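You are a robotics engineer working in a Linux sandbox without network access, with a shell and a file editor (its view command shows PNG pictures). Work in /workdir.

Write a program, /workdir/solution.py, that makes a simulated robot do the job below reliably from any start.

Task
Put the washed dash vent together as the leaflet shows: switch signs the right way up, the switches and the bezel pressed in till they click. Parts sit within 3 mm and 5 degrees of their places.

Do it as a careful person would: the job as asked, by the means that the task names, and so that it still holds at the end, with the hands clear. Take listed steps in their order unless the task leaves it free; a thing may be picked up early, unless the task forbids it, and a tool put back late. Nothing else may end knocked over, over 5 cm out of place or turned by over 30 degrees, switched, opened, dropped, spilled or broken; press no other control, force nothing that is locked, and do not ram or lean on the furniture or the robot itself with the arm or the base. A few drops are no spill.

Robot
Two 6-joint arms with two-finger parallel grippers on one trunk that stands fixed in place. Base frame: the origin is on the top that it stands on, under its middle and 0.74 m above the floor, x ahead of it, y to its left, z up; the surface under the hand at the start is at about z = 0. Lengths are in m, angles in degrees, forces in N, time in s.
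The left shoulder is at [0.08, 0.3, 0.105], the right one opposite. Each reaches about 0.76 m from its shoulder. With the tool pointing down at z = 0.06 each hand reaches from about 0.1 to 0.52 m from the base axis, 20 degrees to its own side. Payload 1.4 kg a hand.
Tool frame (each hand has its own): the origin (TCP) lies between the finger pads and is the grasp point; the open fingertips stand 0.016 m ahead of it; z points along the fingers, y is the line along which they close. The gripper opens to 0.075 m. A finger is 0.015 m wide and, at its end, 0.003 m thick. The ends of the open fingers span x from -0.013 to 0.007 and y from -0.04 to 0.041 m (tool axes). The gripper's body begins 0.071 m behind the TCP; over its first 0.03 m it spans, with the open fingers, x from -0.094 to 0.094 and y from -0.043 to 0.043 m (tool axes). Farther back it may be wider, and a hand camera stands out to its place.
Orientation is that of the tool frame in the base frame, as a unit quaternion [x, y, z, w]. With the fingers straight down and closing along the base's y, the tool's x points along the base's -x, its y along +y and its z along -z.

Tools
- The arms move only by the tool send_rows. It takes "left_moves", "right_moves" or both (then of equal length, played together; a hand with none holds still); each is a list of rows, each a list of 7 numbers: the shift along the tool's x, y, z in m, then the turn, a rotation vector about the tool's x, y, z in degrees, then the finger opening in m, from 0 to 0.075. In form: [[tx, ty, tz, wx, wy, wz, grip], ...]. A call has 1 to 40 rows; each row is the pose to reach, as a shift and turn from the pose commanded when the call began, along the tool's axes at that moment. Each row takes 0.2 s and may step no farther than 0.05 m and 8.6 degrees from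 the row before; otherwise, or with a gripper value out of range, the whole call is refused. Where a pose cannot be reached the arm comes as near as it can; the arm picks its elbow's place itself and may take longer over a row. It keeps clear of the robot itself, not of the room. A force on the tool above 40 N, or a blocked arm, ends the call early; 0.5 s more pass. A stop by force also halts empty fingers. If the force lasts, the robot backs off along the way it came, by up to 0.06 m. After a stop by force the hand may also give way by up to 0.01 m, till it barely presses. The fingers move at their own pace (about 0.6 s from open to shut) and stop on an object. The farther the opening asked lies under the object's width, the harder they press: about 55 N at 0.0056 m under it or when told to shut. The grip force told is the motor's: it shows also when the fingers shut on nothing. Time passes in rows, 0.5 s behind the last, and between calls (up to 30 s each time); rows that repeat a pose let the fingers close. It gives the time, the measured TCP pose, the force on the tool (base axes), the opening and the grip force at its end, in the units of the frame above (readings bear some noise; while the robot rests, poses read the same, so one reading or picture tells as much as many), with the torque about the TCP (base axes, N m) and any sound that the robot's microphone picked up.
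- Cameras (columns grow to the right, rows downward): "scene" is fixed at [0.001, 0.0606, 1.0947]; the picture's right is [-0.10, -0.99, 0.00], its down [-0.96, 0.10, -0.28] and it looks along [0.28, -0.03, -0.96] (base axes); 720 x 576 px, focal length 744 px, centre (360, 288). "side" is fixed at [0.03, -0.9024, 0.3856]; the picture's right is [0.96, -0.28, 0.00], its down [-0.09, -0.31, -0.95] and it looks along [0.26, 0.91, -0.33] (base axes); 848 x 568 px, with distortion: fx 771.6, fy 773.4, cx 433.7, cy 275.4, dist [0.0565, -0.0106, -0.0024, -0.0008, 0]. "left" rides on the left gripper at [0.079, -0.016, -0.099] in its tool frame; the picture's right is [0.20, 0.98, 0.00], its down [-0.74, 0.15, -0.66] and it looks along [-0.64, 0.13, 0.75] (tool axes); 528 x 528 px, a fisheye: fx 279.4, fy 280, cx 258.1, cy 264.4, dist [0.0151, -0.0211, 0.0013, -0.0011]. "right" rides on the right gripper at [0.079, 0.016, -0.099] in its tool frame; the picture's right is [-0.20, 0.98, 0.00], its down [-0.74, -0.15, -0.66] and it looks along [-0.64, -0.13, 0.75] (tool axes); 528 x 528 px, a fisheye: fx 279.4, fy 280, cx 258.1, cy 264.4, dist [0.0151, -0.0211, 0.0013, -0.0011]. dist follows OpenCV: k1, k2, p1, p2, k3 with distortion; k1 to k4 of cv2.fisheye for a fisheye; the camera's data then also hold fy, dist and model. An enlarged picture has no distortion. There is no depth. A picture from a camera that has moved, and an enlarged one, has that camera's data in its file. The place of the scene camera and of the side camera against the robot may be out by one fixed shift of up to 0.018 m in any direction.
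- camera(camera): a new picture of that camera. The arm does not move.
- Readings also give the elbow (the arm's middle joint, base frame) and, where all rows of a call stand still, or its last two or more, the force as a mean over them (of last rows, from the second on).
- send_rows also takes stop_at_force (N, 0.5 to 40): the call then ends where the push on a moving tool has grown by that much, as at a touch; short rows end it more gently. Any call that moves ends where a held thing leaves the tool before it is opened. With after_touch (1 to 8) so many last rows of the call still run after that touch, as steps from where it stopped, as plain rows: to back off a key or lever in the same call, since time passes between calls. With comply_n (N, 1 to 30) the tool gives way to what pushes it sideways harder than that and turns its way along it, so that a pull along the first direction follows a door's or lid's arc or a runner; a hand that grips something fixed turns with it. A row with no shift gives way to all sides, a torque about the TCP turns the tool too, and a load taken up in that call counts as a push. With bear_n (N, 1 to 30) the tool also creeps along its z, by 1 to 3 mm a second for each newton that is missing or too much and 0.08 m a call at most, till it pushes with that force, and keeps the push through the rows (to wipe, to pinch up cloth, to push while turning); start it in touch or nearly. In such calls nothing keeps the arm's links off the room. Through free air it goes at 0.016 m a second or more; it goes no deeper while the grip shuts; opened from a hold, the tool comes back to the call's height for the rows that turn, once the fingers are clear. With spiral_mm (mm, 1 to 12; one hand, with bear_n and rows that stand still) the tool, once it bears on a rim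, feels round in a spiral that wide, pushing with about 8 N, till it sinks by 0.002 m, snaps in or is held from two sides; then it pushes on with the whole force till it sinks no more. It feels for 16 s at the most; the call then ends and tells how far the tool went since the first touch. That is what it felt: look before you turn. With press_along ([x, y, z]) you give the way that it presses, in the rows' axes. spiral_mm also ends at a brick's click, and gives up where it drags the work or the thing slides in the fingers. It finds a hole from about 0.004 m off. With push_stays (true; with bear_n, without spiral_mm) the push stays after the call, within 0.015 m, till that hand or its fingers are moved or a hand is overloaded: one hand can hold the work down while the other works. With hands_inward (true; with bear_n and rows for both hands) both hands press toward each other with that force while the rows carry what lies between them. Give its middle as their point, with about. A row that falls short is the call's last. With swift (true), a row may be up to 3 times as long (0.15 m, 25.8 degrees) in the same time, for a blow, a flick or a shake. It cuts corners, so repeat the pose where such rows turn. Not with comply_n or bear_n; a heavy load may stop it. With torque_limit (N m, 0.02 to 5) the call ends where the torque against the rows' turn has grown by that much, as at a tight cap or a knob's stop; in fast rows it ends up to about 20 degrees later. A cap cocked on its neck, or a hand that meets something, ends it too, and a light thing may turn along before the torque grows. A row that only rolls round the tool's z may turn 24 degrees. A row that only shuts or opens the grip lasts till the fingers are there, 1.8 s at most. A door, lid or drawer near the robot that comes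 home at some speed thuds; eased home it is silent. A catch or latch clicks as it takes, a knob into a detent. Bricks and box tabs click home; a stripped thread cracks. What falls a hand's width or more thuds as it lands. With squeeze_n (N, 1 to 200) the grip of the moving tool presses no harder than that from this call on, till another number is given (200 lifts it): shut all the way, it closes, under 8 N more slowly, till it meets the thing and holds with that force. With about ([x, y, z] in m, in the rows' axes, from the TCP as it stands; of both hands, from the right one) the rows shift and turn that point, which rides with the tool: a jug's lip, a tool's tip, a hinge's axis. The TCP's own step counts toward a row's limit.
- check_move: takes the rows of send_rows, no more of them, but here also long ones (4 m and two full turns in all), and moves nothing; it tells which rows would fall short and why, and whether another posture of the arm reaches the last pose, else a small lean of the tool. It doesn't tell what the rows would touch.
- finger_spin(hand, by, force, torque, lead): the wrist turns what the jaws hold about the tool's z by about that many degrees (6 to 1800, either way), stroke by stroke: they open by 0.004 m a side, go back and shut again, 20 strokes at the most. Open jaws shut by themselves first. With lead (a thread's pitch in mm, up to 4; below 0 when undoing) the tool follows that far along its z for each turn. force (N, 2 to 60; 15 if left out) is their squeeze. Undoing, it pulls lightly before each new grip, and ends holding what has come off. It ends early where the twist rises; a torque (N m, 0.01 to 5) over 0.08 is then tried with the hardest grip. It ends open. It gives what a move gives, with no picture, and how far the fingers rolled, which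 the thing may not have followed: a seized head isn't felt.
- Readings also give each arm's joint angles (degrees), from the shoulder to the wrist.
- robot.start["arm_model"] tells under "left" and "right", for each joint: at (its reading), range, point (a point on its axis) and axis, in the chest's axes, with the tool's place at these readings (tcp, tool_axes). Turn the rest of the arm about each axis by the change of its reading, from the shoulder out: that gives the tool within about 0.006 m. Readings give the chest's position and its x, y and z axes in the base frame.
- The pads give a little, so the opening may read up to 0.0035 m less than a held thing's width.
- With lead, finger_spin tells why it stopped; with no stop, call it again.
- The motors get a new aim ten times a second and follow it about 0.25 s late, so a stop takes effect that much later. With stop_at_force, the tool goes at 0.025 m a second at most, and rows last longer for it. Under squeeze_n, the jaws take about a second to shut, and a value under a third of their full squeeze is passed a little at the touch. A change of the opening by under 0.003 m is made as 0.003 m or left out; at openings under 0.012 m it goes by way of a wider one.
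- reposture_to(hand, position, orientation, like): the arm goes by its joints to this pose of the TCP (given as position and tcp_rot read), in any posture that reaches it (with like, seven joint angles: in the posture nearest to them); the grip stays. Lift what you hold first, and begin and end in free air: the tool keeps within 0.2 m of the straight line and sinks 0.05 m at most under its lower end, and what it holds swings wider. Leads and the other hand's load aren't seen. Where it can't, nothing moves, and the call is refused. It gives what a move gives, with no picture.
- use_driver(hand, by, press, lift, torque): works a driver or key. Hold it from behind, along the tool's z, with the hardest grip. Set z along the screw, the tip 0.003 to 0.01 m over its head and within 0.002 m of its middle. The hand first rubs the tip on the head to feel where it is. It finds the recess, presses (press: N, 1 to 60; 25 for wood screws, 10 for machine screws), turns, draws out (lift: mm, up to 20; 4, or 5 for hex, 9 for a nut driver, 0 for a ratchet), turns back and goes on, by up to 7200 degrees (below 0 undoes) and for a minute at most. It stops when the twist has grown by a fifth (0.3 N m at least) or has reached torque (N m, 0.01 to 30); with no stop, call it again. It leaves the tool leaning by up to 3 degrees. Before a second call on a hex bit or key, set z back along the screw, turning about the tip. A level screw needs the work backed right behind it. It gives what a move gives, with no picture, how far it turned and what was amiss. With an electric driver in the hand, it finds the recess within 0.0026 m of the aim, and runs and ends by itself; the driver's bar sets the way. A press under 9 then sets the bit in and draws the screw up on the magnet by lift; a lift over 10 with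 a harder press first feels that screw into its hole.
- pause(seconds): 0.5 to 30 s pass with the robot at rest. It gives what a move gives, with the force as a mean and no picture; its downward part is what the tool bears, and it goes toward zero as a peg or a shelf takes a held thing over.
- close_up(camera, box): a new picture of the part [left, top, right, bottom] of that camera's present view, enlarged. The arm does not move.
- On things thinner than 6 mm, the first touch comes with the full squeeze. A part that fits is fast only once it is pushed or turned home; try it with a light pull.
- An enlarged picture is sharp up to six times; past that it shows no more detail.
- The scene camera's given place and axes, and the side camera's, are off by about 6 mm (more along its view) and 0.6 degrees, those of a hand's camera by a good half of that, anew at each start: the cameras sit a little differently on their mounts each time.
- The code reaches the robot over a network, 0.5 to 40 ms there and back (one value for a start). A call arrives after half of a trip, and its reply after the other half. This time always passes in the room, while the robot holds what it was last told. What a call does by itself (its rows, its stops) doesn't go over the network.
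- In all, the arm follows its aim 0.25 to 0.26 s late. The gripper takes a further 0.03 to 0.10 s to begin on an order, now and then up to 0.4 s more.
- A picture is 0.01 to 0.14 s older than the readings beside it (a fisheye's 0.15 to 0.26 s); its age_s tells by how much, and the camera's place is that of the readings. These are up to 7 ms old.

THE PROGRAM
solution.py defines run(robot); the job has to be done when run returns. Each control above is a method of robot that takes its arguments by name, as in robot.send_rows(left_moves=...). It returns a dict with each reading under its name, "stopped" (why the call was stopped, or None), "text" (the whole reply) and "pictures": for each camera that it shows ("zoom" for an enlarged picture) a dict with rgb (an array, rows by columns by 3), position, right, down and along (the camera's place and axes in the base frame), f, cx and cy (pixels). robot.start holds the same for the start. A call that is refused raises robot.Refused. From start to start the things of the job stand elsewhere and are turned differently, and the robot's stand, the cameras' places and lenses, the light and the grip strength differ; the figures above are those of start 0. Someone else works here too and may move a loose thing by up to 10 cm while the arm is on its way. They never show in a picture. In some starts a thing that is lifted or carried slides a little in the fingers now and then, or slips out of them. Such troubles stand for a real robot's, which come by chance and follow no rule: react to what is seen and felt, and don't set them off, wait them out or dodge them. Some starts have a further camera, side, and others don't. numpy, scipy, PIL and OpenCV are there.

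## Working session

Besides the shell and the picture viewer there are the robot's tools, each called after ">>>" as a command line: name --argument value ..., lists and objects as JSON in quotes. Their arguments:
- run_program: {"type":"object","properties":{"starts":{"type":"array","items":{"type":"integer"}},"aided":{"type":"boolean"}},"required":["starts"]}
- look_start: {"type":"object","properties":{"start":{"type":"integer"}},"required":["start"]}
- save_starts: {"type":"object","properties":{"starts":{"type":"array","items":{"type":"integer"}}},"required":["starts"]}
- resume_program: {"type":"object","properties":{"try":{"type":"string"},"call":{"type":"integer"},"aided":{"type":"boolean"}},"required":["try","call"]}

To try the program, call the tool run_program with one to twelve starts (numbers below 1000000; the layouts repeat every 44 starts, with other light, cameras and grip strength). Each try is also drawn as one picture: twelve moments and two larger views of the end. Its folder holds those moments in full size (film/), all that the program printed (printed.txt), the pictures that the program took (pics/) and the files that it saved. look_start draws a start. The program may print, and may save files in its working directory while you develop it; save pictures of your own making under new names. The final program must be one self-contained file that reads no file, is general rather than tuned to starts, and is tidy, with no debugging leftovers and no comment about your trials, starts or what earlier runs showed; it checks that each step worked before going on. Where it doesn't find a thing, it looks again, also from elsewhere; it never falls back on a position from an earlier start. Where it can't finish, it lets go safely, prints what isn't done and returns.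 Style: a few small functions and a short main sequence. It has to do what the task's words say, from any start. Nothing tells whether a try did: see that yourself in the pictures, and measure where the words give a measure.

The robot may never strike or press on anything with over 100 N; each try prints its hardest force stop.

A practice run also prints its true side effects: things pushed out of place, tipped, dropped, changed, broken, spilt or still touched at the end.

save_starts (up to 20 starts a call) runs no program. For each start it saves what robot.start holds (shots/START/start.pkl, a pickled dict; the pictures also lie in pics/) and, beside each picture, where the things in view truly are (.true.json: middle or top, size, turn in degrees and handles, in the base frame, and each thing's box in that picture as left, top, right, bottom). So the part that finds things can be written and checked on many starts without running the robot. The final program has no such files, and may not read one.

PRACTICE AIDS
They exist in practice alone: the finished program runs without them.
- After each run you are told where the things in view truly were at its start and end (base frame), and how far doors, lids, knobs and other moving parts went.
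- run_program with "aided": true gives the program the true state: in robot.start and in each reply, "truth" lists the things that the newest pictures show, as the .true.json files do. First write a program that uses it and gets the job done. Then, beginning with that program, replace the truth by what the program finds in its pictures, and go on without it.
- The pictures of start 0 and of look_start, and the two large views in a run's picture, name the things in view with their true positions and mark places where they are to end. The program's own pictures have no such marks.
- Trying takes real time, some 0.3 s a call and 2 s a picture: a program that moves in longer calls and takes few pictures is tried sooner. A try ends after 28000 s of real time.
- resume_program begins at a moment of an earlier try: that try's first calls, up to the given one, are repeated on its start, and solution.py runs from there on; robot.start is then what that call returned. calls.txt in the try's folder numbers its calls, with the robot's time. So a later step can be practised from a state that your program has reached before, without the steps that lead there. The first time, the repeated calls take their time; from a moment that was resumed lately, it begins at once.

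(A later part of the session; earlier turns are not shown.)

```bash
cd /workdir && cat src/d_vision.py src/e_kin.py src/f_arm.py
```

```text
# ---------------------------------------------------------------- pictures and edge fitting

ROUGH = 0.12    # how far a shape's edges may lie from the true ones


class Picture:
    """A picture with its lens. pose is the camera's, as the robot tells it."""

    def __init__(self, data):
        self.rgb = np.ascontiguousarray(data["rgb"][:, :, :3])
        self.pose = pose(np.array(data["position"]) * 1000, Rotation.from_matrix(
            np.array([data["right"], data["down"], data["along"]]).T).as_matrix())
        self.focal = np.array([data["f"], data.get("fy", data["f"])])
        self.centre = np.array([data["cx"], data["cy"]]) - 0.5
        self.size = np.array(self.rgb.shape[1::-1])
        self.fisheye = list(data["dist"]) if data.get("model") == "fisheye" else None
        self.tones = cv2.GaussianBlur(self.rgb.astype(np.float32) + 25, (0, 0), 0.7)
        self.blocked, self.maps = np.zeros(self.rgb.shape[:2], np.uint8), {}

    def project(self, points):
        """Pixels of points that are given in the camera's frame."""
        across, depth = points[..., :2], points[..., 2:]
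        if self.fisheye is None:
            return self.centre + self.focal * across / np.maximum(depth, 1.0)
        radius = norm(across, axis=-1, keepdims=True) + 1e-9
        angle = np.arctan2(radius, depth)
        bent = angle * (1 + sum(k * angle ** (2 * i + 2) for i, k in enumerate(self.fisheye)))
        return self.centre + self.focal * across * bent / radius

    def inside(self, pixels, margin=3):
        within = ((pixels > margin) & (pixels < self.size - 1 - margin)).all(axis=-1)
        if self.fisheye is not None:
            within &= norm(pixels - self.centre, axis=-1) < self.focal[0] * 1.05
        column, row = np.moveaxis(np.clip(pixels, 0, self.size - 1).astype(int), -1, 0)
        return within & (self.blocked[row, column] == 0)

    def block(self, corners, margin):
        """Marks the pixels that a convex body hides; its corners are in the camera's frame, the margin in mm."""
        parts = np.linspace(0, 1, 6)[:, None, None, None]
        points = (corners[:, None] * parts + corners[None] * (1 - parts)).reshape(-1, 3)
        outline = cv2.convexHull(np.clip(self.project(points), -5000, 5000).round().astype(np.int32))
        cv2.fillConvexPoly(self.blocked, outline, 1)
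        cv2.polylines(self.blocked, [outline], True, 1, int(2 * margin * self.focal[0] / norm(corners.mean(axis=0))) + 3)

    def sample(self, pixels, image=None):
        pixels = pixels.astype(np.float32)
        return cv2.remap(self.tones if image is None else image, pixels[..., 0], pixels[..., 1],
                         cv2.INTER_LINEAR, borderMode=cv2.BORDER_REPLICATE)

    def edges_of(self, shape, frame, others=(), most=500):
        """Those edge points of a shape that show, with their pixels and the normals there.

        frame is the shape's pose in the camera's frame; others are (shape, frame) that may hide it.
        """
        seen = shape.showing(inv(frame)[:3, 3])
        points = place(frame, shape.points[seen])
        pixels = self.project(points)
        along = self.project(points + shape.along[seen] @ frame[:3, :3].T * 0.1) - pixels
        keep = self.inside(pixels) & (points[:, 2] > 10) & (norm(along, axis=1) > 0.02 * self.focal[0] / norm(points, axis=1))
        for other, other_frame in others:
            back = inv(other_frame)
            keep[keep] = ~other.hides(place(back, points[keep]), back[:3, 3])
        keep = np.flatnonzero(keep)
        keep = keep[np.linspace(0, len(keep) - 1, min(most, len(keep))).astype(int)]
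        return seen[keep], pixels[keep], unit(along[keep])[:, ::-1] * (1, -1)

    def crossings(self, pixels, normals, reach):
        """Offsets and strengths (0 to 1) of the picture's edges along each normal."""
        steps = np.arange(-reach - 2, reach + 3)
        line = pixels[:, None] + steps[None, :, None] * normals[:, None]
        beside = (normals[:, ::-1] * (1, -1))[:, None] * 1.2
        tones = self.sample(line) + self.sample(line + beside) + self.sample(line - beside)
        slope = norm(tones[:, 2:] - tones[:, :-2], axis=2) / 2
        before, here, after = slope[:, :-2], slope[:, 1:-1], slope[:, 2:]
        peak = (here > before) & (here >= after)
        offsets = steps[2:-2] + 0.5 * (before - after) / np.where(peak, before - 2 * here + after, -1)
        contrast = here / norm(tones[:, 2:-2], axis=2)
        return offsets, np.where(peak, contrast ** 2 / (contrast ** 2 + 0.015 ** 2), 0)


def enlarged(robot, camera, wide, points):
    """A new picture of that part of a camera's view which holds these points of its frame."""
    pixels = np.clip(wide.project(points), 0, wide.size)
    share = np.clip(((pixels.max(axis=0) - pixels.min(axis=0)) / wide.size).max(), 1 / 6, 0.62 if wide.fisheye else 1)
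    size = share * wide.size
    corner = np.clip((pixels.max(axis=0) + pixels.min(axis=0) - size) / 2, 0, wide.size - size)
    return Picture(robot.close_up(camera=camera, box=[int(v) for v in (*corner, *(corner + size))])["pictures"]["zoom"])


class Fit:
    """A shape's pose in the camera's frame and how sure it is.

    support is the share of its edges that were found; least is that share in the worst direction.
    """

    def __init__(self, frame, support=0.0, least=0.0, count=0, knowledge=np.zeros((6, 6))):
        self.frame, self.support, self.least, self.count, self.knowledge = frame, support, least, count, knowledge
        self.score = (support + least) / 2 * min(1, count / 50)


def best(finds):
    return max(finds, key=lambda find: find.score)


def level_doubt(back, *sizes):
    """A guess's doubt with these sizes along the axes of the work frame, which the camera sees at back."""
    return lambda guess: told_in(pose(axes=(inv(back) @ guess)[:3, :3]), spread(*sizes))


def fit_edges(picture, shape, guess, doubt, others=(), reaches=(8, 4, 2), start=None):
    """Moves a shape from its guessed pose until its edges lie on those of the picture.

    doubt is the covariance of the guess, as shifts and turns in the shape's axes, or a function that gives it.
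    """
    prior, frame = inv(doubt(guess) if callable(doubt) else doubt), guess if start is None else start
    for reach in reaches:
        seen, pixels, normals = picture.edges_of(shape, frame, others)
        if len(seen) < 12:
            return Fit(frame)
        offsets, strengths = picture.crossings(pixels, normals, reach + 1)
        nudged = picture.project(place(frame @ twist(0.01 * np.eye(6)), shape.points[seen]))
        moved = ((nudged - pixels) * normals).sum(axis=2).T / 0.01
        off, step = gap(guess, frame), np.zeros(6)
        rough = ROUGH * picture.focal[0] / norm(place(frame, shape.points[seen]), axis=1).mean()
        for width in np.hypot(np.geomspace(reach * 0.6, max(reach * 0.2, 0.6), 6), rough):
            errors = offsets - (moved @ step)[:, None]
            votes = strengths * np.exp(-0.5 * (errors / width) ** 2)
            chosen = np.arange(len(votes)), votes.argmax(axis=1)
            weights = votes[chosen] / (width ** 2 * max(1.0, len(seen) / 25))
            knowledge = moved.T @ (moved * weights[:, None])
            step += np.linalg.solve(knowledge + prior, moved.T @ (weights * errors[chosen]) - prior @ (off + step))
        frame = frame @ twist(step)
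    found = (strengths * np.exp(-0.5 * errors ** 2 / (1 + rough ** 2))).max(axis=1)
    shares = np.linalg.eigvals(np.linalg.solve(normals.T @ normals + np.eye(2), normals.T @ (normals * found[:, None])))
    return Fit(frame, found.mean(), shares.real.min(), len(seen), knowledge)


def edge_maps(picture, scale):
    """For eight directions, how strong an edge of the shrunk picture is at or beside each pixel."""
    if scale not in picture.maps:
        small = cv2.resize(np.log(picture.tones), None, fx=1 / scale, fy=1 / scale, interpolation=cv2.INTER_AREA)
        across, down = (cv2.Sobel(small, cv2.CV_32F, *order) / 8 for order in ((1, 0), (0, 1)))
        whole = (across ** 2 + down ** 2).mean(axis=2) + 1e-9
        maps = []
        for angle in np.arange(8) * np.pi / 8:
            part = ((across * np.cos(angle) + down * np.sin(angle)) ** 2).mean(axis=2)
            strength = (part / whole) ** 3 * part / (part + 0.02 ** 2)
            maps.append(cv2.GaussianBlur(strength, (0, 0), 0.8) - 0.5 * cv2.GaussianBlur(strength, (0, 0), 4))
        picture.maps[scale] = np.array(maps, np.float32)
    return picture.maps[scale]


def slide_over(picture, shape, guess, reach, others, scale):
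    """Slides a shape's edges over the picture by up to reach pixels; gives the best (score, pose) pairs."""
    seen, pixels, normals = picture.edges_of(shape, guess, others, most=160)
    if len(seen) < 12:
        return []
    span = int(np.ceil(reach / scale))
    maps = np.pad(edge_maps(picture, scale), ((0, 0), (span + 1, span + 1), (span + 1, span + 1)))
    directions = np.round(np.arctan2(normals[:, 1], normals[:, 0]) / np.pi * 8).astype(int) % 8
    scores = sum(maps[direction, row + 1:row + 2 * span + 2, column + 1:column + 2 * span + 2] for direction, (column, row)
                 in zip(directions, np.round((pixels + 0.5) / scale - 0.5).astype(int))) / len(seen)
    rows, columns = np.nonzero(scores == cv2.dilate(scores, np.ones((5, 5))))
    middle, found = place(guess, shape.points[seen].mean(axis=0)), []
    slope = np.array([picture.project(middle + step) - picture.project(middle) for step in np.eye(3)[:2]]).T
    for peak in np.argsort(-scores[rows, columns])[:3]:
        moved = np.linalg.solve(slope, (np.array([columns[peak], rows[peak]]) - span) * scale)
        found.append((scores[rows[peak], columns[peak]], shift(*moved) @ guess))
    return found


def search_edges(picture, shape, guesses, reach, doubt, others=(), scale=3, tries=4, possible=None):
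    """The best fit of a shape near any of the guessed poses, which may be off by reach pixels."""
    found = [(score, frame, guess) for guess in guesses
             for score, frame in slide_over(picture, shape, guess, reach, others, scale)]
    found.sort(key=lambda item: -item[0])
    fits = [fit_edges(picture, shape, guess, doubt, others, (3 * scale, 2 * scale, 3, 2), frame) for _, frame, guess in found[:tries]]
    return best([*filter(possible, fits), Fit(guesses[0])])

# ---------------------------------------------------------------- kinematics

class Chain:
    """An arm: a swing about the upright, three joints that bend it in a plane, and a wrist of two.

    Its methods take one posture or many. Points and axes are kept as they lie with all joints at zero.
    """

    def __init__(self, model, chest):
        self.used = [i for i, (low, high) in enumerate(model["range"]) if high > low]
        at, self.limits, points, axes = (np.array(model[key], float)[self.used] for key in ("at", "range", "point", "axis"))
        self.points, self.axes = place(chest, points * 1000), unit(axes @ chest[:3, :3].T)
        links = self.links(-at)
        self.tool = links[5] @ chest @ pose(np.array(model["tcp"]) * 1000, rotation(
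            Rotation.from_matrix(np.array(model["tool_axes"]).T).as_rotvec(degrees=True)))
        self.points, self.axes = self.hinges(links)
        self.points[4], self.axes = self.points[5], self.axes.round()
        self.points[:, 1] = self.points[0, 1]

    def links(self, joints):
        """How each link has moved from where it is with all joints at zero."""
        turned = rotation(joints[..., None] * self.axes)
        links = pose(self.points - (turned @ self.points[..., None])[..., 0], turned)
        for i in range(1, 6):
            links[..., i, :, :] = links[..., i - 1, :, :] @ links[..., i, :, :]
        return links

    def hinges(self, links):
        """A point on each joint's axis, and that axis."""
        points, axes = ((links[..., :3, :3] @ vectors[..., None])[..., 0] for vectors in (self.points, self.axes))
        return points + links[..., :3, 3], axes

    def forward(self, joints):
        return self.links(joints)[..., 5, :, :] @ self.tool

    def solve(self, goals):
        """The joint angles for poses of the tool; where one is too far, the elbow is beyond its end."""
        last = goals @ inv(self.tool)
        wrist = last[..., :3, :3] @ self.points[5] + last[..., :3, 3] - self.points[0]
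        swing = np.degrees(np.arctan2(wrist[..., 1], wrist[..., 0]))
        rest, side = rotation(swing[..., None] * (0, 0, -1)) @ last[..., :3, :3], self.axes[4, 0]
        pitch = np.arctan2(side * rest[..., 0, 1], side * rest[..., 2, 1])
        shoulder, upper, fore, hand = np.diff(self.points[:5] @ (1j, 0, 1))
        reach = wrist[..., 2] + 1j * norm(wrist[..., :2], axis=-1) - shoulder - hand * np.exp(1j * pitch)
        cosine = (abs(reach) ** 2 - abs(upper) ** 2 - abs(fore) ** 2) / (2 * abs(upper * fore))
        elbow = np.where(cosine < 0.99, np.arccos(np.clip(cosine, -1, 1)) - np.angle(fore / upper), -1)
        lean = np.angle(reach / (upper + fore * np.exp(1j * elbow)))
        joints = np.degrees([np.radians(swing) * self.axes[0, 2], lean, elbow, pitch - lean - elbow,
                             np.arccos(np.clip(rest[..., 1, 1], -1, 1)),
                             np.arctan2(side * rest[..., 1, 0], -side * rest[..., 1, 2])])
        return (np.moveaxis(joints, 0, -1) + 180) % 360 - 180

    def room(self, joints):
        """How far the joints are from their ends."""
        return np.minimum(joints - self.limits[:, 0], self.limits[:, 1] - joints).min(axis=-1)

    def loads(self, joints):
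        """The torque of the arm's own weight on each joint, in N m."""
        links = self.links(joints)
        points, axes = self.hinges(links)
        hand = (links[..., 5, :, :] @ self.tool @ (0, 0, -110, 1))[..., :3]
        centres = np.stack([points[..., 1:3, :].mean(axis=-2), points[..., 2:4, :].mean(axis=-2), points[..., 4, :], hand], axis=-2)
        levers = np.cross(centres[..., None, :, :] - points[..., None, :], axes[..., None, :])[..., 2]
        return (levers * (np.array([1, 2, 3, 5]) >= np.arange(6)[:, None])) @ (1.5, 1.0, 0.5, 0.9) * 0.00981

# ---------------------------------------------------------------- an arm

BAND = np.array([0.33, 0.65, 0.68, 0.45, 0.33, 0.42])       # how far friction lets each joint rest from its aim
SHAKE = np.array([0.6, 1.0, -1.1, 0.8, 0.5, 0.8])           # a swing that frees each joint
PLAY = np.array([0.35, 0.1, 0.1, 0.1, 0.2, 0.2])            # the share of that lag that the link adds to its motor's
LOCAL = np.array([0.15, 0.12, 0.15, 0.2, 0.2, 0.25])        # joint errors that hold only near one posture
FIRST_DOUBT = spread(15, 15, 4, 0.6, 0.6, 1, 2, 2, 2, 0.4, 0.4, 0.4, 1, 1, 1, 2, 2, 2.5, 0.01, 0.1, 0.15, 0.3, 0.3, 0.01, *LOCAL)
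BALLS = np.array([55, 45, 45, 60, 40, 40, 45, 40, 45, 45, 75, 35, 25, 35])


class Setback(Exception):
    """A step did not come out as it should."""


class Arm:
    """One arm. It learns how its true poses in the work frame differ from its readings.

    errors holds the base's and the tool's offsets, the joints' offsets, their give under weight, and local errors.
    """

    def __init__(self, robot, side):
        start = robot.start
        self.robot, self.side, self.sign = robot, side, 1 if side == "left" else -1
        self.load, self.hold, self.play = None, None, 0.0     # the part in hand, its grip, and how far that may be off
        self.mounted, self.clicked, self.shunned = 0.0, False, []
        self.chain = Chain(start["arm_model"][side],
                           pose(np.array(start["chest position"]) * 1000, np.array(start["chest axes"]).T))
        self.read(start)
        self.aim, self.grip, self.base = self.joints.copy(), 75.0, np.eye(4)
        self.wide = Picture(start["pictures"][side])
        self.mount = inv(self.chain.forward(self.joints)) @ self.wide.pose
        self.mount[:3, 3] = 79, np.copysign(16.3, self.mount[1, 3]), -99.8
        self.errors = np.r_[np.zeros(18), 0, 0.05, 0.1, 0.8, 0.6, 0, np.zeros(6)]
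        self.doubt = FIRST_DOUBT.copy()

    def read(self, reply):
        joints = np.array(reply[self.side + "_joint angles"])[self.chain.used]
        told = pose(np.array(reply[self.side + "_position"]) * 1000,
                    Rotation.from_quat(reply[self.side + "_tcp_rot"]).as_matrix())
        tool = self.chain.forward(joints)
        slopes = gap(tool, self.chain.forward(joints + 0.01 * np.eye(6))) / 0.01
        self.joints = joints + np.linalg.solve(slopes @ slopes.T + 1.5 * np.eye(6), slopes @ gap(tool, told))
        self.opening, self.reply = reply[self.side + "_opening"] * 1000, reply
        self.clicked |= any(sound in str(reply.get("heard")) for sound in ("snap", "click"))
        self.force = np.array(reply.get(self.side + "_mean force", reply[self.side + "_ft_force"]))

    def bend(self, joints, errors):
        return errors[..., 12:18] + errors[..., 18:24] * self.chain.loads(joints) + errors[..., 24:]

    def tool_at(self, joints, errors=None):
        errors = self.errors if errors is None else errors
        chain = self.chain.forward(joints + self.bend(joints, errors))
        return twist(errors[..., :6]) @ self.base @ chain @ twist(errors[..., 6:12])

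    def tool(self, errors=None):
        return self.tool_at(self.joints - PLAY * np.clip(self.aim - self.joints, -2 * BAND, 2 * BAND), errors)

    def eye(self):
        return self.tool() @ self.mount

    def solve(self, goals):
        """The joint readings at which the tool truly has these poses."""
        joints = self.chain.solve(inv(self.stand()) @ goals @ inv(twist(self.errors[6:12])))
        return joints - self.bend(joints - self.bend(joints, self.errors), self.errors)

    def stand(self):
        """The base's pose in the work frame."""
        return twist(self.errors[:6]) @ self.base

    def balls(self, joints):
        """Centres of balls that cover the arm and its hand, of the sizes in BALLS."""
        shoulder, elbow, bend, wrist = np.moveaxis(self.chain.hinges(self.chain.links(joints))[0][..., 1:5, :], -2, 0)
        motor = (self.chain.links(joints)[..., 3, :, :] @ np.r_[self.chain.points[4] - (45, 0, 0), 1])[..., :3]
        bones = np.stack([*np.linspace(shoulder, elbow, 4), *np.linspace(elbow, bend, 4)[1:], wrist, motor], axis=-2)
        hand = place(self.tool_at(joints), [(-45, 0, -125), (-40, 0, -65), (-10, 0, -10), (40, 0, -120), (90, 0, -110)])
        return np.concatenate([place(self.stand(), bones), hand], axis=-2)

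    def eye_slopes(self):
        """How the work frame, as the camera sees it, moves with each of the errors."""
        nudged = self.tool(self.errors + 0.01 * np.eye(len(self.errors))) @ self.mount
        return gap(inv(self.eye()), inv(nudged)).T / 0.01

    def doubt_at(self, frame):
        """The covariance of where the camera should see a pose of the work frame."""
        slopes = carry(frame) @ self.eye_slopes()
        return slopes @ self.doubt @ slopes.T

    def learn(self, fit):
        """Takes in a fit of the fixtures."""
        slopes = self.eye_slopes()
        self.doubt = inv(inv(self.doubt) + slopes.T @ fit.knowledge @ slopes)
        self.errors = self.errors + self.doubt @ slopes.T @ fit.knowledge @ gap(inv(self.eye()), fit.frame)

    def look(self, points=None, masked=True):
        """A picture of the hand's camera: the whole view, or enlarged round these points of the work frame."""
        if points is None:
            picture = Picture(self.robot.camera(camera=self.side)["pictures"][self.side])
        else:
            picture = enlarged(self.robot, self.side, self.wide, place(inv(self.eye()), points))
        for corners in fingers(self.opening) + [palm(self.opening)] if masked else ():
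            picture.block(place(inv(self.mount), corners), 0.8)
        return picture

    def find_mount(self):
        """Finds where the camera sits on the hand, from where it sees the fingers."""
        outline = Shape(*map(Block, fingers(self.opening)))
        outline.sharp[:] = False
        outline.one[outline.points[:, 2] < -49] = outline.two[outline.points[:, 2] < -49] = 0
        picture = self.look(place(self.tool(), box(10, self.opening + 30, (-40, 25))), masked=False)
        guesses = [shift(z=nearer) @ inv(self.mount) for nearer in range(-16, 17, 4)]
        fit = search_edges(picture, outline, guesses, 70, told_in(inv(self.mount), spread(8, 8, 8, 0.3, 0.3, 0.3)), scale=2, tries=8)
        note("mount", self.side, "%.2f" % fit.support, inv(fit.frame)[:3, 3])
        if fit.support > max(self.mounted, 0.55):
            self.mount, self.mounted = inv(fit.frame), fit.support

    def rows(self, path):
        steps = gap(self.chain.forward(self.aim), self.chain.forward(np.array(path))) / (1000, 1000, 1000, 1, 1, 1)
        return [[*step, self.grip / 1000] for step in steps.tolist()]

    def send(self, path, **options):
        """Runs the aim through these joint angles and tells why it stopped, if it did."""
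        before = self.joints
        for first in range(0, len(path), 40):
            piece = path[first:first + 40]
            self.read(self.robot.send_rows(**{self.side + "_moves": self.rows(piece)}, **options))
            self.aim = self.joints.copy() if self.reply["stopped"] else np.array(piece[-1])
            if self.reply["stopped"]:
                break
        kept = np.exp(-0.01 - norm(self.joints - before) / 60)
        scale = np.r_[np.ones(24), np.full(6, kept)]
        self.errors, self.doubt = self.errors * scale, self.doubt * np.outer(scale, scale)
        self.doubt[24:, 24:] += np.diag(LOCAL ** 2 * (1 - kept ** 2))
        return self.reply["stopped"]

    def spaced(self, stops, longest=42.0):
        """Joint angles that lead through the stops, in steps of the tool of up to that many mm."""
        path = []
        for start, stop in zip(stops, stops[1:]):
            tools = self.chain.forward(np.linspace(start, stop, 7))
            steps = 6 * gap(tools[:-1], tools[1:])
            count = int(np.maximum(norm(steps[:, :3], axis=1), 5.6 * norm(steps[:, 3:], axis=1)).max() / longest) + 1
            path += list(np.linspace(start, stop, count + 1)[1:])

    def travel(self, stops, longest=42.0):
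        path = self.spaced([self.aim, *stops, stops[-1], stops[-1]], longest)
        for piece in np.array_split(path, len(path) // 41 + 1):
            stopped = self.send(piece)
            self.aim = np.clip(self.aim, self.joints - 1.5 * BAND, self.joints + 1.5 * BAND)
            if stopped or np.abs(piece[-1] - self.joints).max() > 5:
                raise Setback(f"the {self.side} arm fell short ({stopped})")

    def set_grip(self, opening, **options):
        self.grip = float(np.clip(opening, 0, 75))
        self.send([self.aim], **options)

    def glide(self, goal, step=6.0):
        """Goes straight to a pose, with each joint's aim ahead by what its friction takes."""
        way = gap(self.tool(), goal)
        count = int(max(norm(way[:3]), 2 * norm(way[3:])) / step) + 1
        path = self.solve(self.tool() @ twist(np.outer(np.arange(1, count + 1) / count, way)))
        if self.chain.room(path).min() < 0.3:
            raise Setback(f"the {self.side} arm is at the end of its reach")
        path += BAND * np.clip((path - self.joints) / 0.25, -1, 1)
        if stopped := self.send(self.spaced([self.aim, *path, path[-1]])):
            raise Setback(f"the {self.side} arm was stopped ({stopped})")

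    def reach(self, goal, step=6.0):
        """Glides to a pose, and again where it has come to rest off it."""
        for _ in range(3):
            self.glide(goal, step)
            note("    reach", gap(goal, self.tool()))
            if norm(gap(goal, self.tool())[:3]) < 2:
                break

    def settle(self, goal):
        """Comes to rest at a near pose with a dying swing, which friction can't hold short of it."""
        swing = self.solve(goal) + np.outer(np.r_[np.linspace(1.3, 0.3, 12) * (-1) ** np.arange(12), 0], SHAKE)
        for _ in range(2):
            self.send(self.spaced([self.aim, *swing]))
            self.aim = self.joints.copy()
            if np.abs(gap(goal, self.tool())).max() < 1.5:
                break
```

```bash
cd /workdir && cat src/g_ground.py src/h_plan.py src/i_survey.py
```

```text
# ---------------------------------------------------------------- keeping clear

MARGIN = 14     # a hand on its way stays this far from everything
LOOSE = 32      # no loose part stands higher than this
PARKED = np.array([-140, 22, 60, 75, 90, 0.0])


class Ground:
    """The height of what stands on the table, in cells of 1 mm."""

    LOW, SIZE = np.array([-450, -900]), np.array([1000, 1800])

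    def __init__(self, items):
        self.heights, self.widened = np.zeros(self.SIZE[::-1], np.int16), {}
        solids = [(solid, frame, place(frame, solid.corners)) for shape, frame in items for solid in shape.solids]
        for solid, frame, corners in sorted(solids, key=lambda item: item[2][:, 2].max()):
            rings = [self.cell(place(frame, ring)) for ring in solid.rings] or [cv2.convexHull(self.cell(corners))]
            cv2.fillPoly(self.heights, rings, int(round(corners[:, 2].max())))

    def cell(self, points):
        return np.clip(np.round(points[..., :2] - self.LOW), 0, self.SIZE - 1).astype(np.int32)

    def clearance(self, points, beside):
        """How far each set of points is above all that is within that many mm beside it."""
        if beside not in self.widened:
            disc = cv2.getStructuringElement(cv2.MORPH_ELLIPSE if beside < 15 else cv2.MORPH_RECT, (2 * beside + 1,) * 2)
            self.widened[beside] = cv2.dilate(self.heights, disc)
        column, row = np.moveaxis(self.cell(points), -1, 0)
        return (points[..., 2] - self.widened[beside][row, column]).min(axis=-1)


def arm_clear(arm, ground, joints):
    """How far the forearm and the wrist keep off the ground."""
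    return ground.clearance(arm.balls(joints)[..., 4:9, :], 50) - 50


def apart(balls, other_balls):
    """How far two arms are from each other."""
    return (norm(balls[..., :, None, :] - other_balls[..., None, :, :], axis=-1) - BALLS - BALLS[:, None]).min(axis=(-1, -2))


def bulk(arm):
    """Points of the hand and of what it holds, in the tool's frame."""
    carried = [place(inv(arm.hold["pose"]), arm.load.shape.points[::4])] if arm.load else []
    return np.vstack(hand_points(round(max(arm.opening, arm.grip))) + carried)


def route(arm, other, ground, goal):
    """The shortest free way to a posture, by way of raised postures at either end."""
    points, other_balls = bulk(arm), other.balls(other.joints)

    def margins(joints):
        hand = place(arm.tool_at(joints), points)
        return np.array([arm.chain.room(joints), ground.clearance(hand, MARGIN) - MARGIN, ground.clearance(hand, 2) - MARGIN,
                         hand[..., 2].min(axis=-1) - LOOSE - MARGIN, arm_clear(arm, ground, joints),
                         apart(arm.balls(joints), other_balls)]).T

    def free(start, end):
        along = margins(np.linspace(start, end, int(np.abs(end - start).max() / 1.5) + 2))
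        return (along > np.minimum(along[[0, -1]].min(axis=0), 0) - 1.5).all()

    def raised(joints):
        lifted = arm.solve(pose([(0, 0, z) for z in (25, 50, 90, 140)]) @ arm.tool_at(joints))
        leaned = joints + np.outer((6, 12, 20, 30), (0, -1, 0, 0, 0, 0))
        folded = np.array([(joints[0] - swing, -15, 85, pitch, 90, joints[5]) for swing in (0, 30) for pitch in (40, 70)])
        near, folded = (stops[margins(stops).min(axis=1) > 0] for stops in (np.vstack([lifted, leaned]), folded))
        stops = [[stop] for stop in (*near, *folded) if free(joints, stop)]
        return [[]] + stops + [way + [stop] for way in stops[:3] for stop in folded if free(way[0], stop)]

    if free(arm.joints, goal):
        return [goal]
    ways = [([arm.joints] + first, last[::-1] + [goal]) for first, last in itertools.product(raised(arm.joints), raised(goal))]
    for first, last in sorted(ways, key=lambda way: norm(np.diff(way[0] + way[1], axis=0), axis=1).sum()):
        if free(first[-1], last[0]):
            return [stop for stop in first[1:] + last for _ in range(2)][:-1]
    raise Setback(f"the {arm.side} arm finds no free way")

# ---------------------------------------------------------------- choosing grips

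SLACK = 6       # how far each finger stands off a part before it closes
SET_DOWN, HAND_OVER = 4.0, 4.0      # what those detours cost
SQUARE = [(0, 0)]       # how a hand may lean and turn off its grip; the part comes into line as the fingers close
SKEWED = list(itertools.product((0, 12, -12, 22, -22), (0, 20, -20)))


def strain(arm, joints):
    """What a posture costs: more near the joints' ends, stretched, folded, across the trunk, or where it has failed."""
    room, swing, elbow = arm.chain.room(joints), joints[..., 0], joints[..., 2]
    excess = np.maximum([2 - room / 9, 2 - elbow / 25, (elbow - 130) / 10, (swing - 65) / 10], 0)
    shunned = sum(3 * np.exp(-(norm(joints - posture, axis=-1) / 30) ** 2) for posture in arm.shunned)
    return np.where(room > 3, (excess ** 2).sum(axis=0) + shunned, np.inf)


def levelled(tools, lean, yaw):
    """The tools, turned about their pinch so that the fingers are side by side but for a skew; and their former tilts."""
    tilts = np.degrees(np.arcsin(np.clip(tools[:, 2, 1], -1, 1)))
    pinches = tools[:, :3, 3] + PINCH * tools[:, :3, 2]
    axes = rotation((0, 0, yaw)) @ rotation(unit(np.cross((0, 0, 1), tools[:, :3, 1])) * (tilts[:, None] + lean)) @ tools[:, :3, :3]
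    return pose(pinches - PINCH * axes[:, :, 2], axes), tilts


def stances(arm, ground, shape, frames, grips, lean=0, yaw=0):
    """For parts at these poses, each with its grip: the cost, the tool's pose, and how high above it the way is free."""
    tools, tilts = levelled(frames @ grips["pose"], lean, yaw)
    costs = strain(arm, arm.solve(tools)) + ((tilts + lean) / 12) ** 2 + 2.5 * (1 + tools[:, 2, 2]) + grips["price"]
    costs += np.where(grips["floor"] & (lean != 0), np.inf, (abs(lean) + abs(yaw)) / 8)
    lifts = np.zeros(len(tools))
    for width in np.unique(grips["width"]):
        rows = np.flatnonzero(np.isfinite(costs) & (grips["width"] == width))
        for some in np.array_split(rows, len(rows) // 500 + 1):
            tips, body = (place(tools[some], points) for points in hand_points(round(width + 2 * SLACK)))
            rise, part = np.maximum(-ground.clearance(tips, 2), 0), place(frames[some], shape.corners)
            tools[some, 2, 3] += rise
            costs[some] += np.where((rise < 4.5) & (ground.clearance(body, 7) + rise > 7), rise / 4, np.inf)
            costs[some] += 1.5 * (ground.clearance(tips, 5) + rise < -3) + (ground.clearance(body, MARGIN) < MARGIN)
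            lowest = np.minimum(tips[..., 2].min(axis=1), part[..., 2].min(axis=1))
            lifts[some] = MARGIN + 4 - np.min([*(ground.clearance(points, MARGIN + 3) for points in (tips, body, part)),
                                               tips[..., 2].min(axis=1) - part[..., 2].max(axis=1), lowest - LOOSE], axis=0)
    lifts = np.minimum(lifts, 125)
    rows = np.flatnonzero(np.isfinite(costs))
    if len(rows):
        above = arm.solve(pose(np.outer(lifts[rows], (0, 0, 1))) @ tools[rows])
        costs[rows] += np.where(arm_clear(arm, ground, arm.solve(tools[rows])) > 0, strain(arm, above) + lifts[rows] / 60, np.inf)
    return costs, tools, lifts


def efforts(arms, ground, shape, frames, grips, skews=SQUARE):
    """What it costs to take up or put down a part: by arm, pose of the part, and grip."""
    axes = frames[:, None, 2, :3, None] * grips["pose"][None, :, :3, :3]
    stations, ways = np.nonzero((axes[..., 2].sum(axis=-1) < -0.5) & (abs(axes[..., 1].sum(axis=-1)) < 0.5))
    costs = np.full((2, len(frames), len(grips)), np.inf)
    for number, arm in enumerate(arms if len(ways) else ()):
        costs[number, stations, ways] = np.min([stances(arm, ground, shape, frames[stations], grips[ways], *skew)[0] for skew in skews], axis=0)
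    return costs


def free_spots(arms, ground, size):
    """A few places where the table is bare, within good reach of both arms or of one."""
    grid = np.array([(x, y, 0.0) for x in range(-200, 200, 15) for y in range(-540, 541, 15)])
    grid = grid[(ground.clearance(grid[:, None], size) >= 0) & (place(inv(arms[0].base), grid)[:, 0] > 90)]
    off = [abs(norm(grid - place(arm.stand(), arm.chain.points[0] * (1, 1, 0)), axis=1) - 300) for arm in arms]
    spots = []
    for costs in (np.maximum(*off), np.maximum(*off), *(one + 0.1 * two for one, two in (off, off[::-1]))):
        spots += [spot for spot in grid[np.argsort(costs)] if all(norm(spot - other) > 70 for other in spots)][:1]
    return spots


def table_poses(arms, ground, kind, rests):
    """Poses in which a part can be put down, lying in one of these ways."""
    return np.array([shift(*spot) @ turn(z=yaw) @ rest for spot in free_spots(arms, ground, int(kind.radius) + 18)
                     for yaw in range(0, 360, 20) for rest in rests]).reshape(-1, 4, 4)


@functools.cache
def swept_hand(width):
    """The solids that a hand sweeps as it comes up to a part and closes on it."""
    wide = width + 2 * SLACK
    swept = [np.vstack(pair) for pair in zip(fingers(width), fingers(wide))] + hand_body(wide)
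    return [Block(np.vstack([corners, corners - (0, 0, 60)])) for corners in swept]


def hands_fit(one, two):
    """Whether two hands can hold a part at once by these grips."""
    for first, second in ((one, two), (two, one)):
        tips, body = (place(inv(first["pose"]) @ second["pose"], points) for points in hand_points(round(second["width"] + 2 * SLACK)))
        for number, block in enumerate(swept_hand(first["width"])):
            if block.depth(tips).max() > (-4 if number < 4 else -10) or block.depth(body).max() > -10:
                return False
    return True


def air_efforts(arms, ground, grips):
    """Poses of a part in the air between the arms, and what they cost by arm, pose and grip."""
    middle = place(arms[0].stand(), (290, 0, 190))
    frames = pose(middle, Rotation.random(400, random_state=1).as_matrix())
    costs = np.full((2, len(frames), len(grips)), np.inf)
    for number, arm in enumerate(arms):
        tools = frames[:, None] @ grips["pose"]
        rows = (tools[..., 1, 2] * arm.sign < -0.25) & (tools[..., 2, 2] < 0.2) & (tools[..., 0, 2] > -0.3)
        joints = arm.solve(tools[rows])
        clear = (arm_clear(arm, ground, joints) > 0) & (ground.clearance(place(tools[rows], np.vstack(hand_body(40))), 50) > 30)
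        behind = strain(arm, arm.solve(tools[rows] @ shift(z=-90)))
        costs[number][rows] = np.where(clear, strain(arm, joints) + behind + np.maximum(tools[rows][:, 2, 2] + 0.5, 0), np.inf)
    return frames, costs + grips["price"]


class Step:
    """Which arm is to hold a part by which grip, and what comes next: "seat", "table" or "hand" at a pose."""

    def __init__(self, arm, grip, action, frame, next_grip=None):
        self.arm, self.grip, self.action, self.frame, self.next_grip = arm, grip, action, frame, next_grip


def plan(arms, ground, part, grips, starts, goals):
    """The first step of the cheapest way to one of the goal poses; starts is the cost of each arm's first grip."""
    direct = efforts(arms, ground, part.shape, goals, grips) + np.where(grips["seats"], 0, np.inf)
    ahead = direct.min(axis=1)
    if (starts + ahead).min() < starts.min() + ahead.min() + SET_DOWN:
        side, way = np.unravel_index((starts + ahead).argmin(), starts.shape)
        return Step(arms[side], grips[way], "seat", goals[direct[side, :, way].argmin()])
    spots = table_poses(arms, ground, part.kind, part.kind.steady)
    table, (places, air) = efforts(arms, ground, part.shape, spots, grips), air_efforts(arms, ground, grips)
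    meet = np.array([(air[0, :, way, None] + air[1]).min(axis=0) for way in range(len(grips))])
    meet[np.isfinite(meet) & ~fitting_pairs(part.kind, grips, np.isfinite(meet))] = np.inf
    for _ in range(4):
        by_table = table + (table + ahead[:, None]).min(axis=(0, 2))[:, None] + SET_DOWN
        by_hand = np.array([meet + ahead[1], meet.T + ahead[0]]) + HAND_OVER
        options = np.array([direct.min(axis=1), by_table.min(axis=1, initial=np.inf), by_hand.min(axis=2)])
        ahead = options.min(axis=0)
    action, side, way = np.unravel_index((options + starts).argmin(), options.shape)
    note("plan", part.kind.name, "cost %.1f" % (options + starts).min(), "first %.1f" % starts[side, way])
    if np.isinf(options[action, side, way] + starts[side, way]):
        raise Setback(f"no grip gets the {part.kind.name} to its place")
    if action == 0:
        return Step(arms[side], grips[way], "seat", goals[direct[side, :, way].argmin()])
    if action == 1:
        return Step(arms[side], grips[way], "table", spots[by_table[side, :, way].argmin()])
    taken = by_hand[side, way].argmin()
    return Step(arms[side], grips[way], "hand", places[(air[side, :, way] + air[1 - side, :, taken]).argmin()], grips[taken])


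def fitting_pairs(kind, grips, wanted):
    """For the wanted pairs of grips, whether two hands can use them at once."""
    fits = np.zeros(wanted.shape, bool)
    for one, two in zip(*np.nonzero(np.triu(wanted | wanted.T))):
        if (one, two) not in kind.fitting or two >= len(kind.grips):
            kind.fitting[one, two] = hands_fit(grips[one], grips[two])
        fits[one, two] = fits[two, one] = kind.fitting[one, two]
    return fits

# ---------------------------------------------------------------- finding the parts

MAP = np.stack(np.meshgrid(np.arange(-340, 480, 2.0), np.arange(-630, 630, 2.0), 12, indexing="ij"), axis=-1)[:, :, 0]
TINTS = np.array([[1 / 3, 1, 0], [1 / 3, -1, 1], [1 / 3, 0, -1]], np.float32)
GREYS = np.array([(0, 0, 0), (-1, 0, 0)])
LIKELY, CERTAIN = 0.3, 0.65    # scores of a part's fit


def map_cell(points):
    return np.round((points - MAP[0, 0])[..., :2] / 2).astype(np.int32)


class SceneCamera:
    """The fixed camera. It finds its own pose in the work frame from the housing and the racks."""

    def __init__(self, robot):
        self.robot = robot
        self.take(Picture(robot.start["pictures"]["scene"]))

    def take(self, picture):
        guesses = [inv(picture.pose) @ shift(x, y) for x in (220, 300) for y in range(-200, 201, 80)]
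        self.wide, self.fit = picture, search_edges(picture, FIXTURES, guesses, 0.065 * picture.focal[0],
                                                    spread(100, 100, 15, 1, 1, 3), scale=2, tries=6)

    def eye(self):
        return inv(self.fit.frame)

    def look(self, points=None):
        if points is not None:
            return enlarged(self.robot, "scene", self.wide, place(self.fit.frame, points))
        self.take(Picture(self.robot.camera(camera="scene")["pictures"]["scene"]))
        return self.wide

    def base(self):
        """The pose of the robot's base in the work frame."""
        return upright(self.eye() @ inv(self.wide.pose))

    def leaflet(self):
        """The pose of the leaflet's stand in the work frame."""
        guesses = [self.fit.frame @ shift(260, y, 2) @ turn(z=yaw) @ LEANING for y in (-30, 90) for yaw in range(-16, 17, 4)]
        return upright(self.eye() @ search_edges(self.wide, LEAFLET, guesses, 60, spread(50, 80, 50, 10, 5, 10), scale=2, tries=6).frame)


class Overview:
    """A camera's whole view as a map of the table, in tints against the table's own."""

    def __init__(self, camera, hiding):
        picture = camera.look()
        self.camera, self.zooms, self.back = camera, [], inv(camera.eye())
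        points = place(self.back, MAP)
        tints = np.log(picture.sample(picture.project(points))) @ TINTS
        self.open = (picture.inside(picture.project(points)) & (points[..., 2] > 50)).astype(np.uint8)
        near = tints[(self.open > 0) & (norm(MAP[..., :2] / (1, 2), axis=-1) < 300)]
        self.hide(hiding)
        self.table = np.median(near[near[:, 0] >= np.median(near[:, 0])], axis=0)
        self.tints = tints - self.table
        levels = np.clip(self.tints * 50 + 150, 0, 255).astype(np.uint8)
        self.odd = np.minimum(norm(levels - cv2.medianBlur(levels, 13).astype(np.float32), axis=-1) / 8, 1) ** 2

    def hide(self, bodies):
        """Leaves out what these convex bodies hide."""
        eye = inv(self.back)[:3, 3]
        for corners in bodies:
            shadow = eye + (corners - eye) * (eye[2] - MAP[0, 0, 2]) / np.maximum(eye[2] - corners[:, 2:], 10)
            cv2.fillConvexPoly(self.open, cv2.convexHull(map_cell(shadow)[:, ::-1].copy()), 0)

    def spots(self, kind):
        """The places of a kind's tint, the likeliest first."""
        likely = kind.matches(self.tints) * self.open * (self.odd if kind.matches(GREYS).any() else 1)
        likely = cv2.GaussianBlur(likely.astype(np.float32), (0, 0), norm(np.ptp(kind.shape.solids[0].corners, axis=0)[:2]) / 7)
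        peaks = np.argwhere((likely == cv2.dilate(likely, np.ones((21, 21)))) & (likely > 0.02))
        return [MAP[tuple(peak)] * (1, 1, 0) for peak in sorted(peaks, key=lambda peak: -likely[tuple(peak)])]

    def zoom(self, points):
        """An enlarged picture that shows these points."""
        for picture in self.zooms:
            if picture.inside(picture.project(place(self.back, points))).all():
                return picture
        self.zooms.append(self.camera.look(points))
        return self.zooms[-1]

    def examine(self, kind, guesses, reach, others):
        """The part that fits best within reach mm of the guessed poses, scored by its edges and its tint."""
        points = place(guesses, kind.shape.corners).reshape(-1, 3)
        picture = self.zoom(around(points, (8, 8, 0)))
        doubt = level_doubt(self.back, reach, reach, 1.2, 6, 6, 8)
        reach *= picture.focal[0] / norm(place(self.back, points.mean(axis=0)))
        fit = search_edges(picture, kind.shape, self.back @ guesses, reach, doubt,
                           [(shape, self.back @ frame) for shape, frame in others], tries=6)
        corners = kind.shape.solids[0].corners
        skin = picture.project(place(fit.frame, 0.75 * corners + 0.25 * corners.mean(axis=0)))
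        tinted = kind.matches(np.log(picture.sample(skin[None])) @ TINTS - self.table).mean()
        part = Part(kind, inv(self.back) @ fit.frame)
        part.score = fit.score * min(1, tinted / 0.5) * min(1, fit.count / len(kind.shape.points) / 0.15)
        note("   examine", kind.name, part.frame[:3, 3], "support %.2f %.2f tint %.2f count %.2f" % (fit.support, fit.least, tinted, fit.count / len(kind.shape.points)))
        return part

    def find(self, kind, count, known, trust):
        """Up to that many more parts of a kind: in the racks, and then wherever its tint shows.

        trust lowers the score of a find that is in doubt.
        """
        others, found = [(FIXTURES, np.eye(4))] + [(part.shape, part.frame) for part in known], []
        for home in kind.homes:
            if self.open[tuple(map_cell(home[:3, 3]))]:
                part = self.examine(kind, home @ EITHER_WAY, 1, others)
                part.frame = min(home @ EITHER_WAY, key=lambda frame: norm(gap(frame, part.frame)))
                part.score, part.sighted = 2 * part.score, True
                found = distinct(found + [trust(part)], known)
        for spot in self.spots(kind)[:count + 6]:
            if sum(part.score > CERTAIN for part in found) < count:
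                part = self.examine(kind, lying_at(kind, spot), 40 if kind is FRONT else 16, others)
                found = distinct(found + [trust(part)], known)
        for part in found[:count]:
            self.hide([place(part.frame, solid.corners) for solid in part.shape.solids if kind is not FRONT])
        return found[:count]


def lying_at(kind, spot):
    """The poses in which a part may lie at a place."""
    height = max([plate.top for plate in HOUSING.solids + RACKS.solids if plate.under(spot[None])], default=0)
    return (shift(*spot[:2], height) @ kind.yaws[:, None] @ kind.rests).reshape(-1, 4, 4)


def distinct(found, known):
    """The likely parts, best first, without those that lie in a better or a known one."""
    kept = []
    for part in sorted(found, key=lambda part: -part.score):
        if part.score > LIKELY and not any(other.holds(part.middle()) for other in known + kept):
            kept.append(part)
    return kept
```

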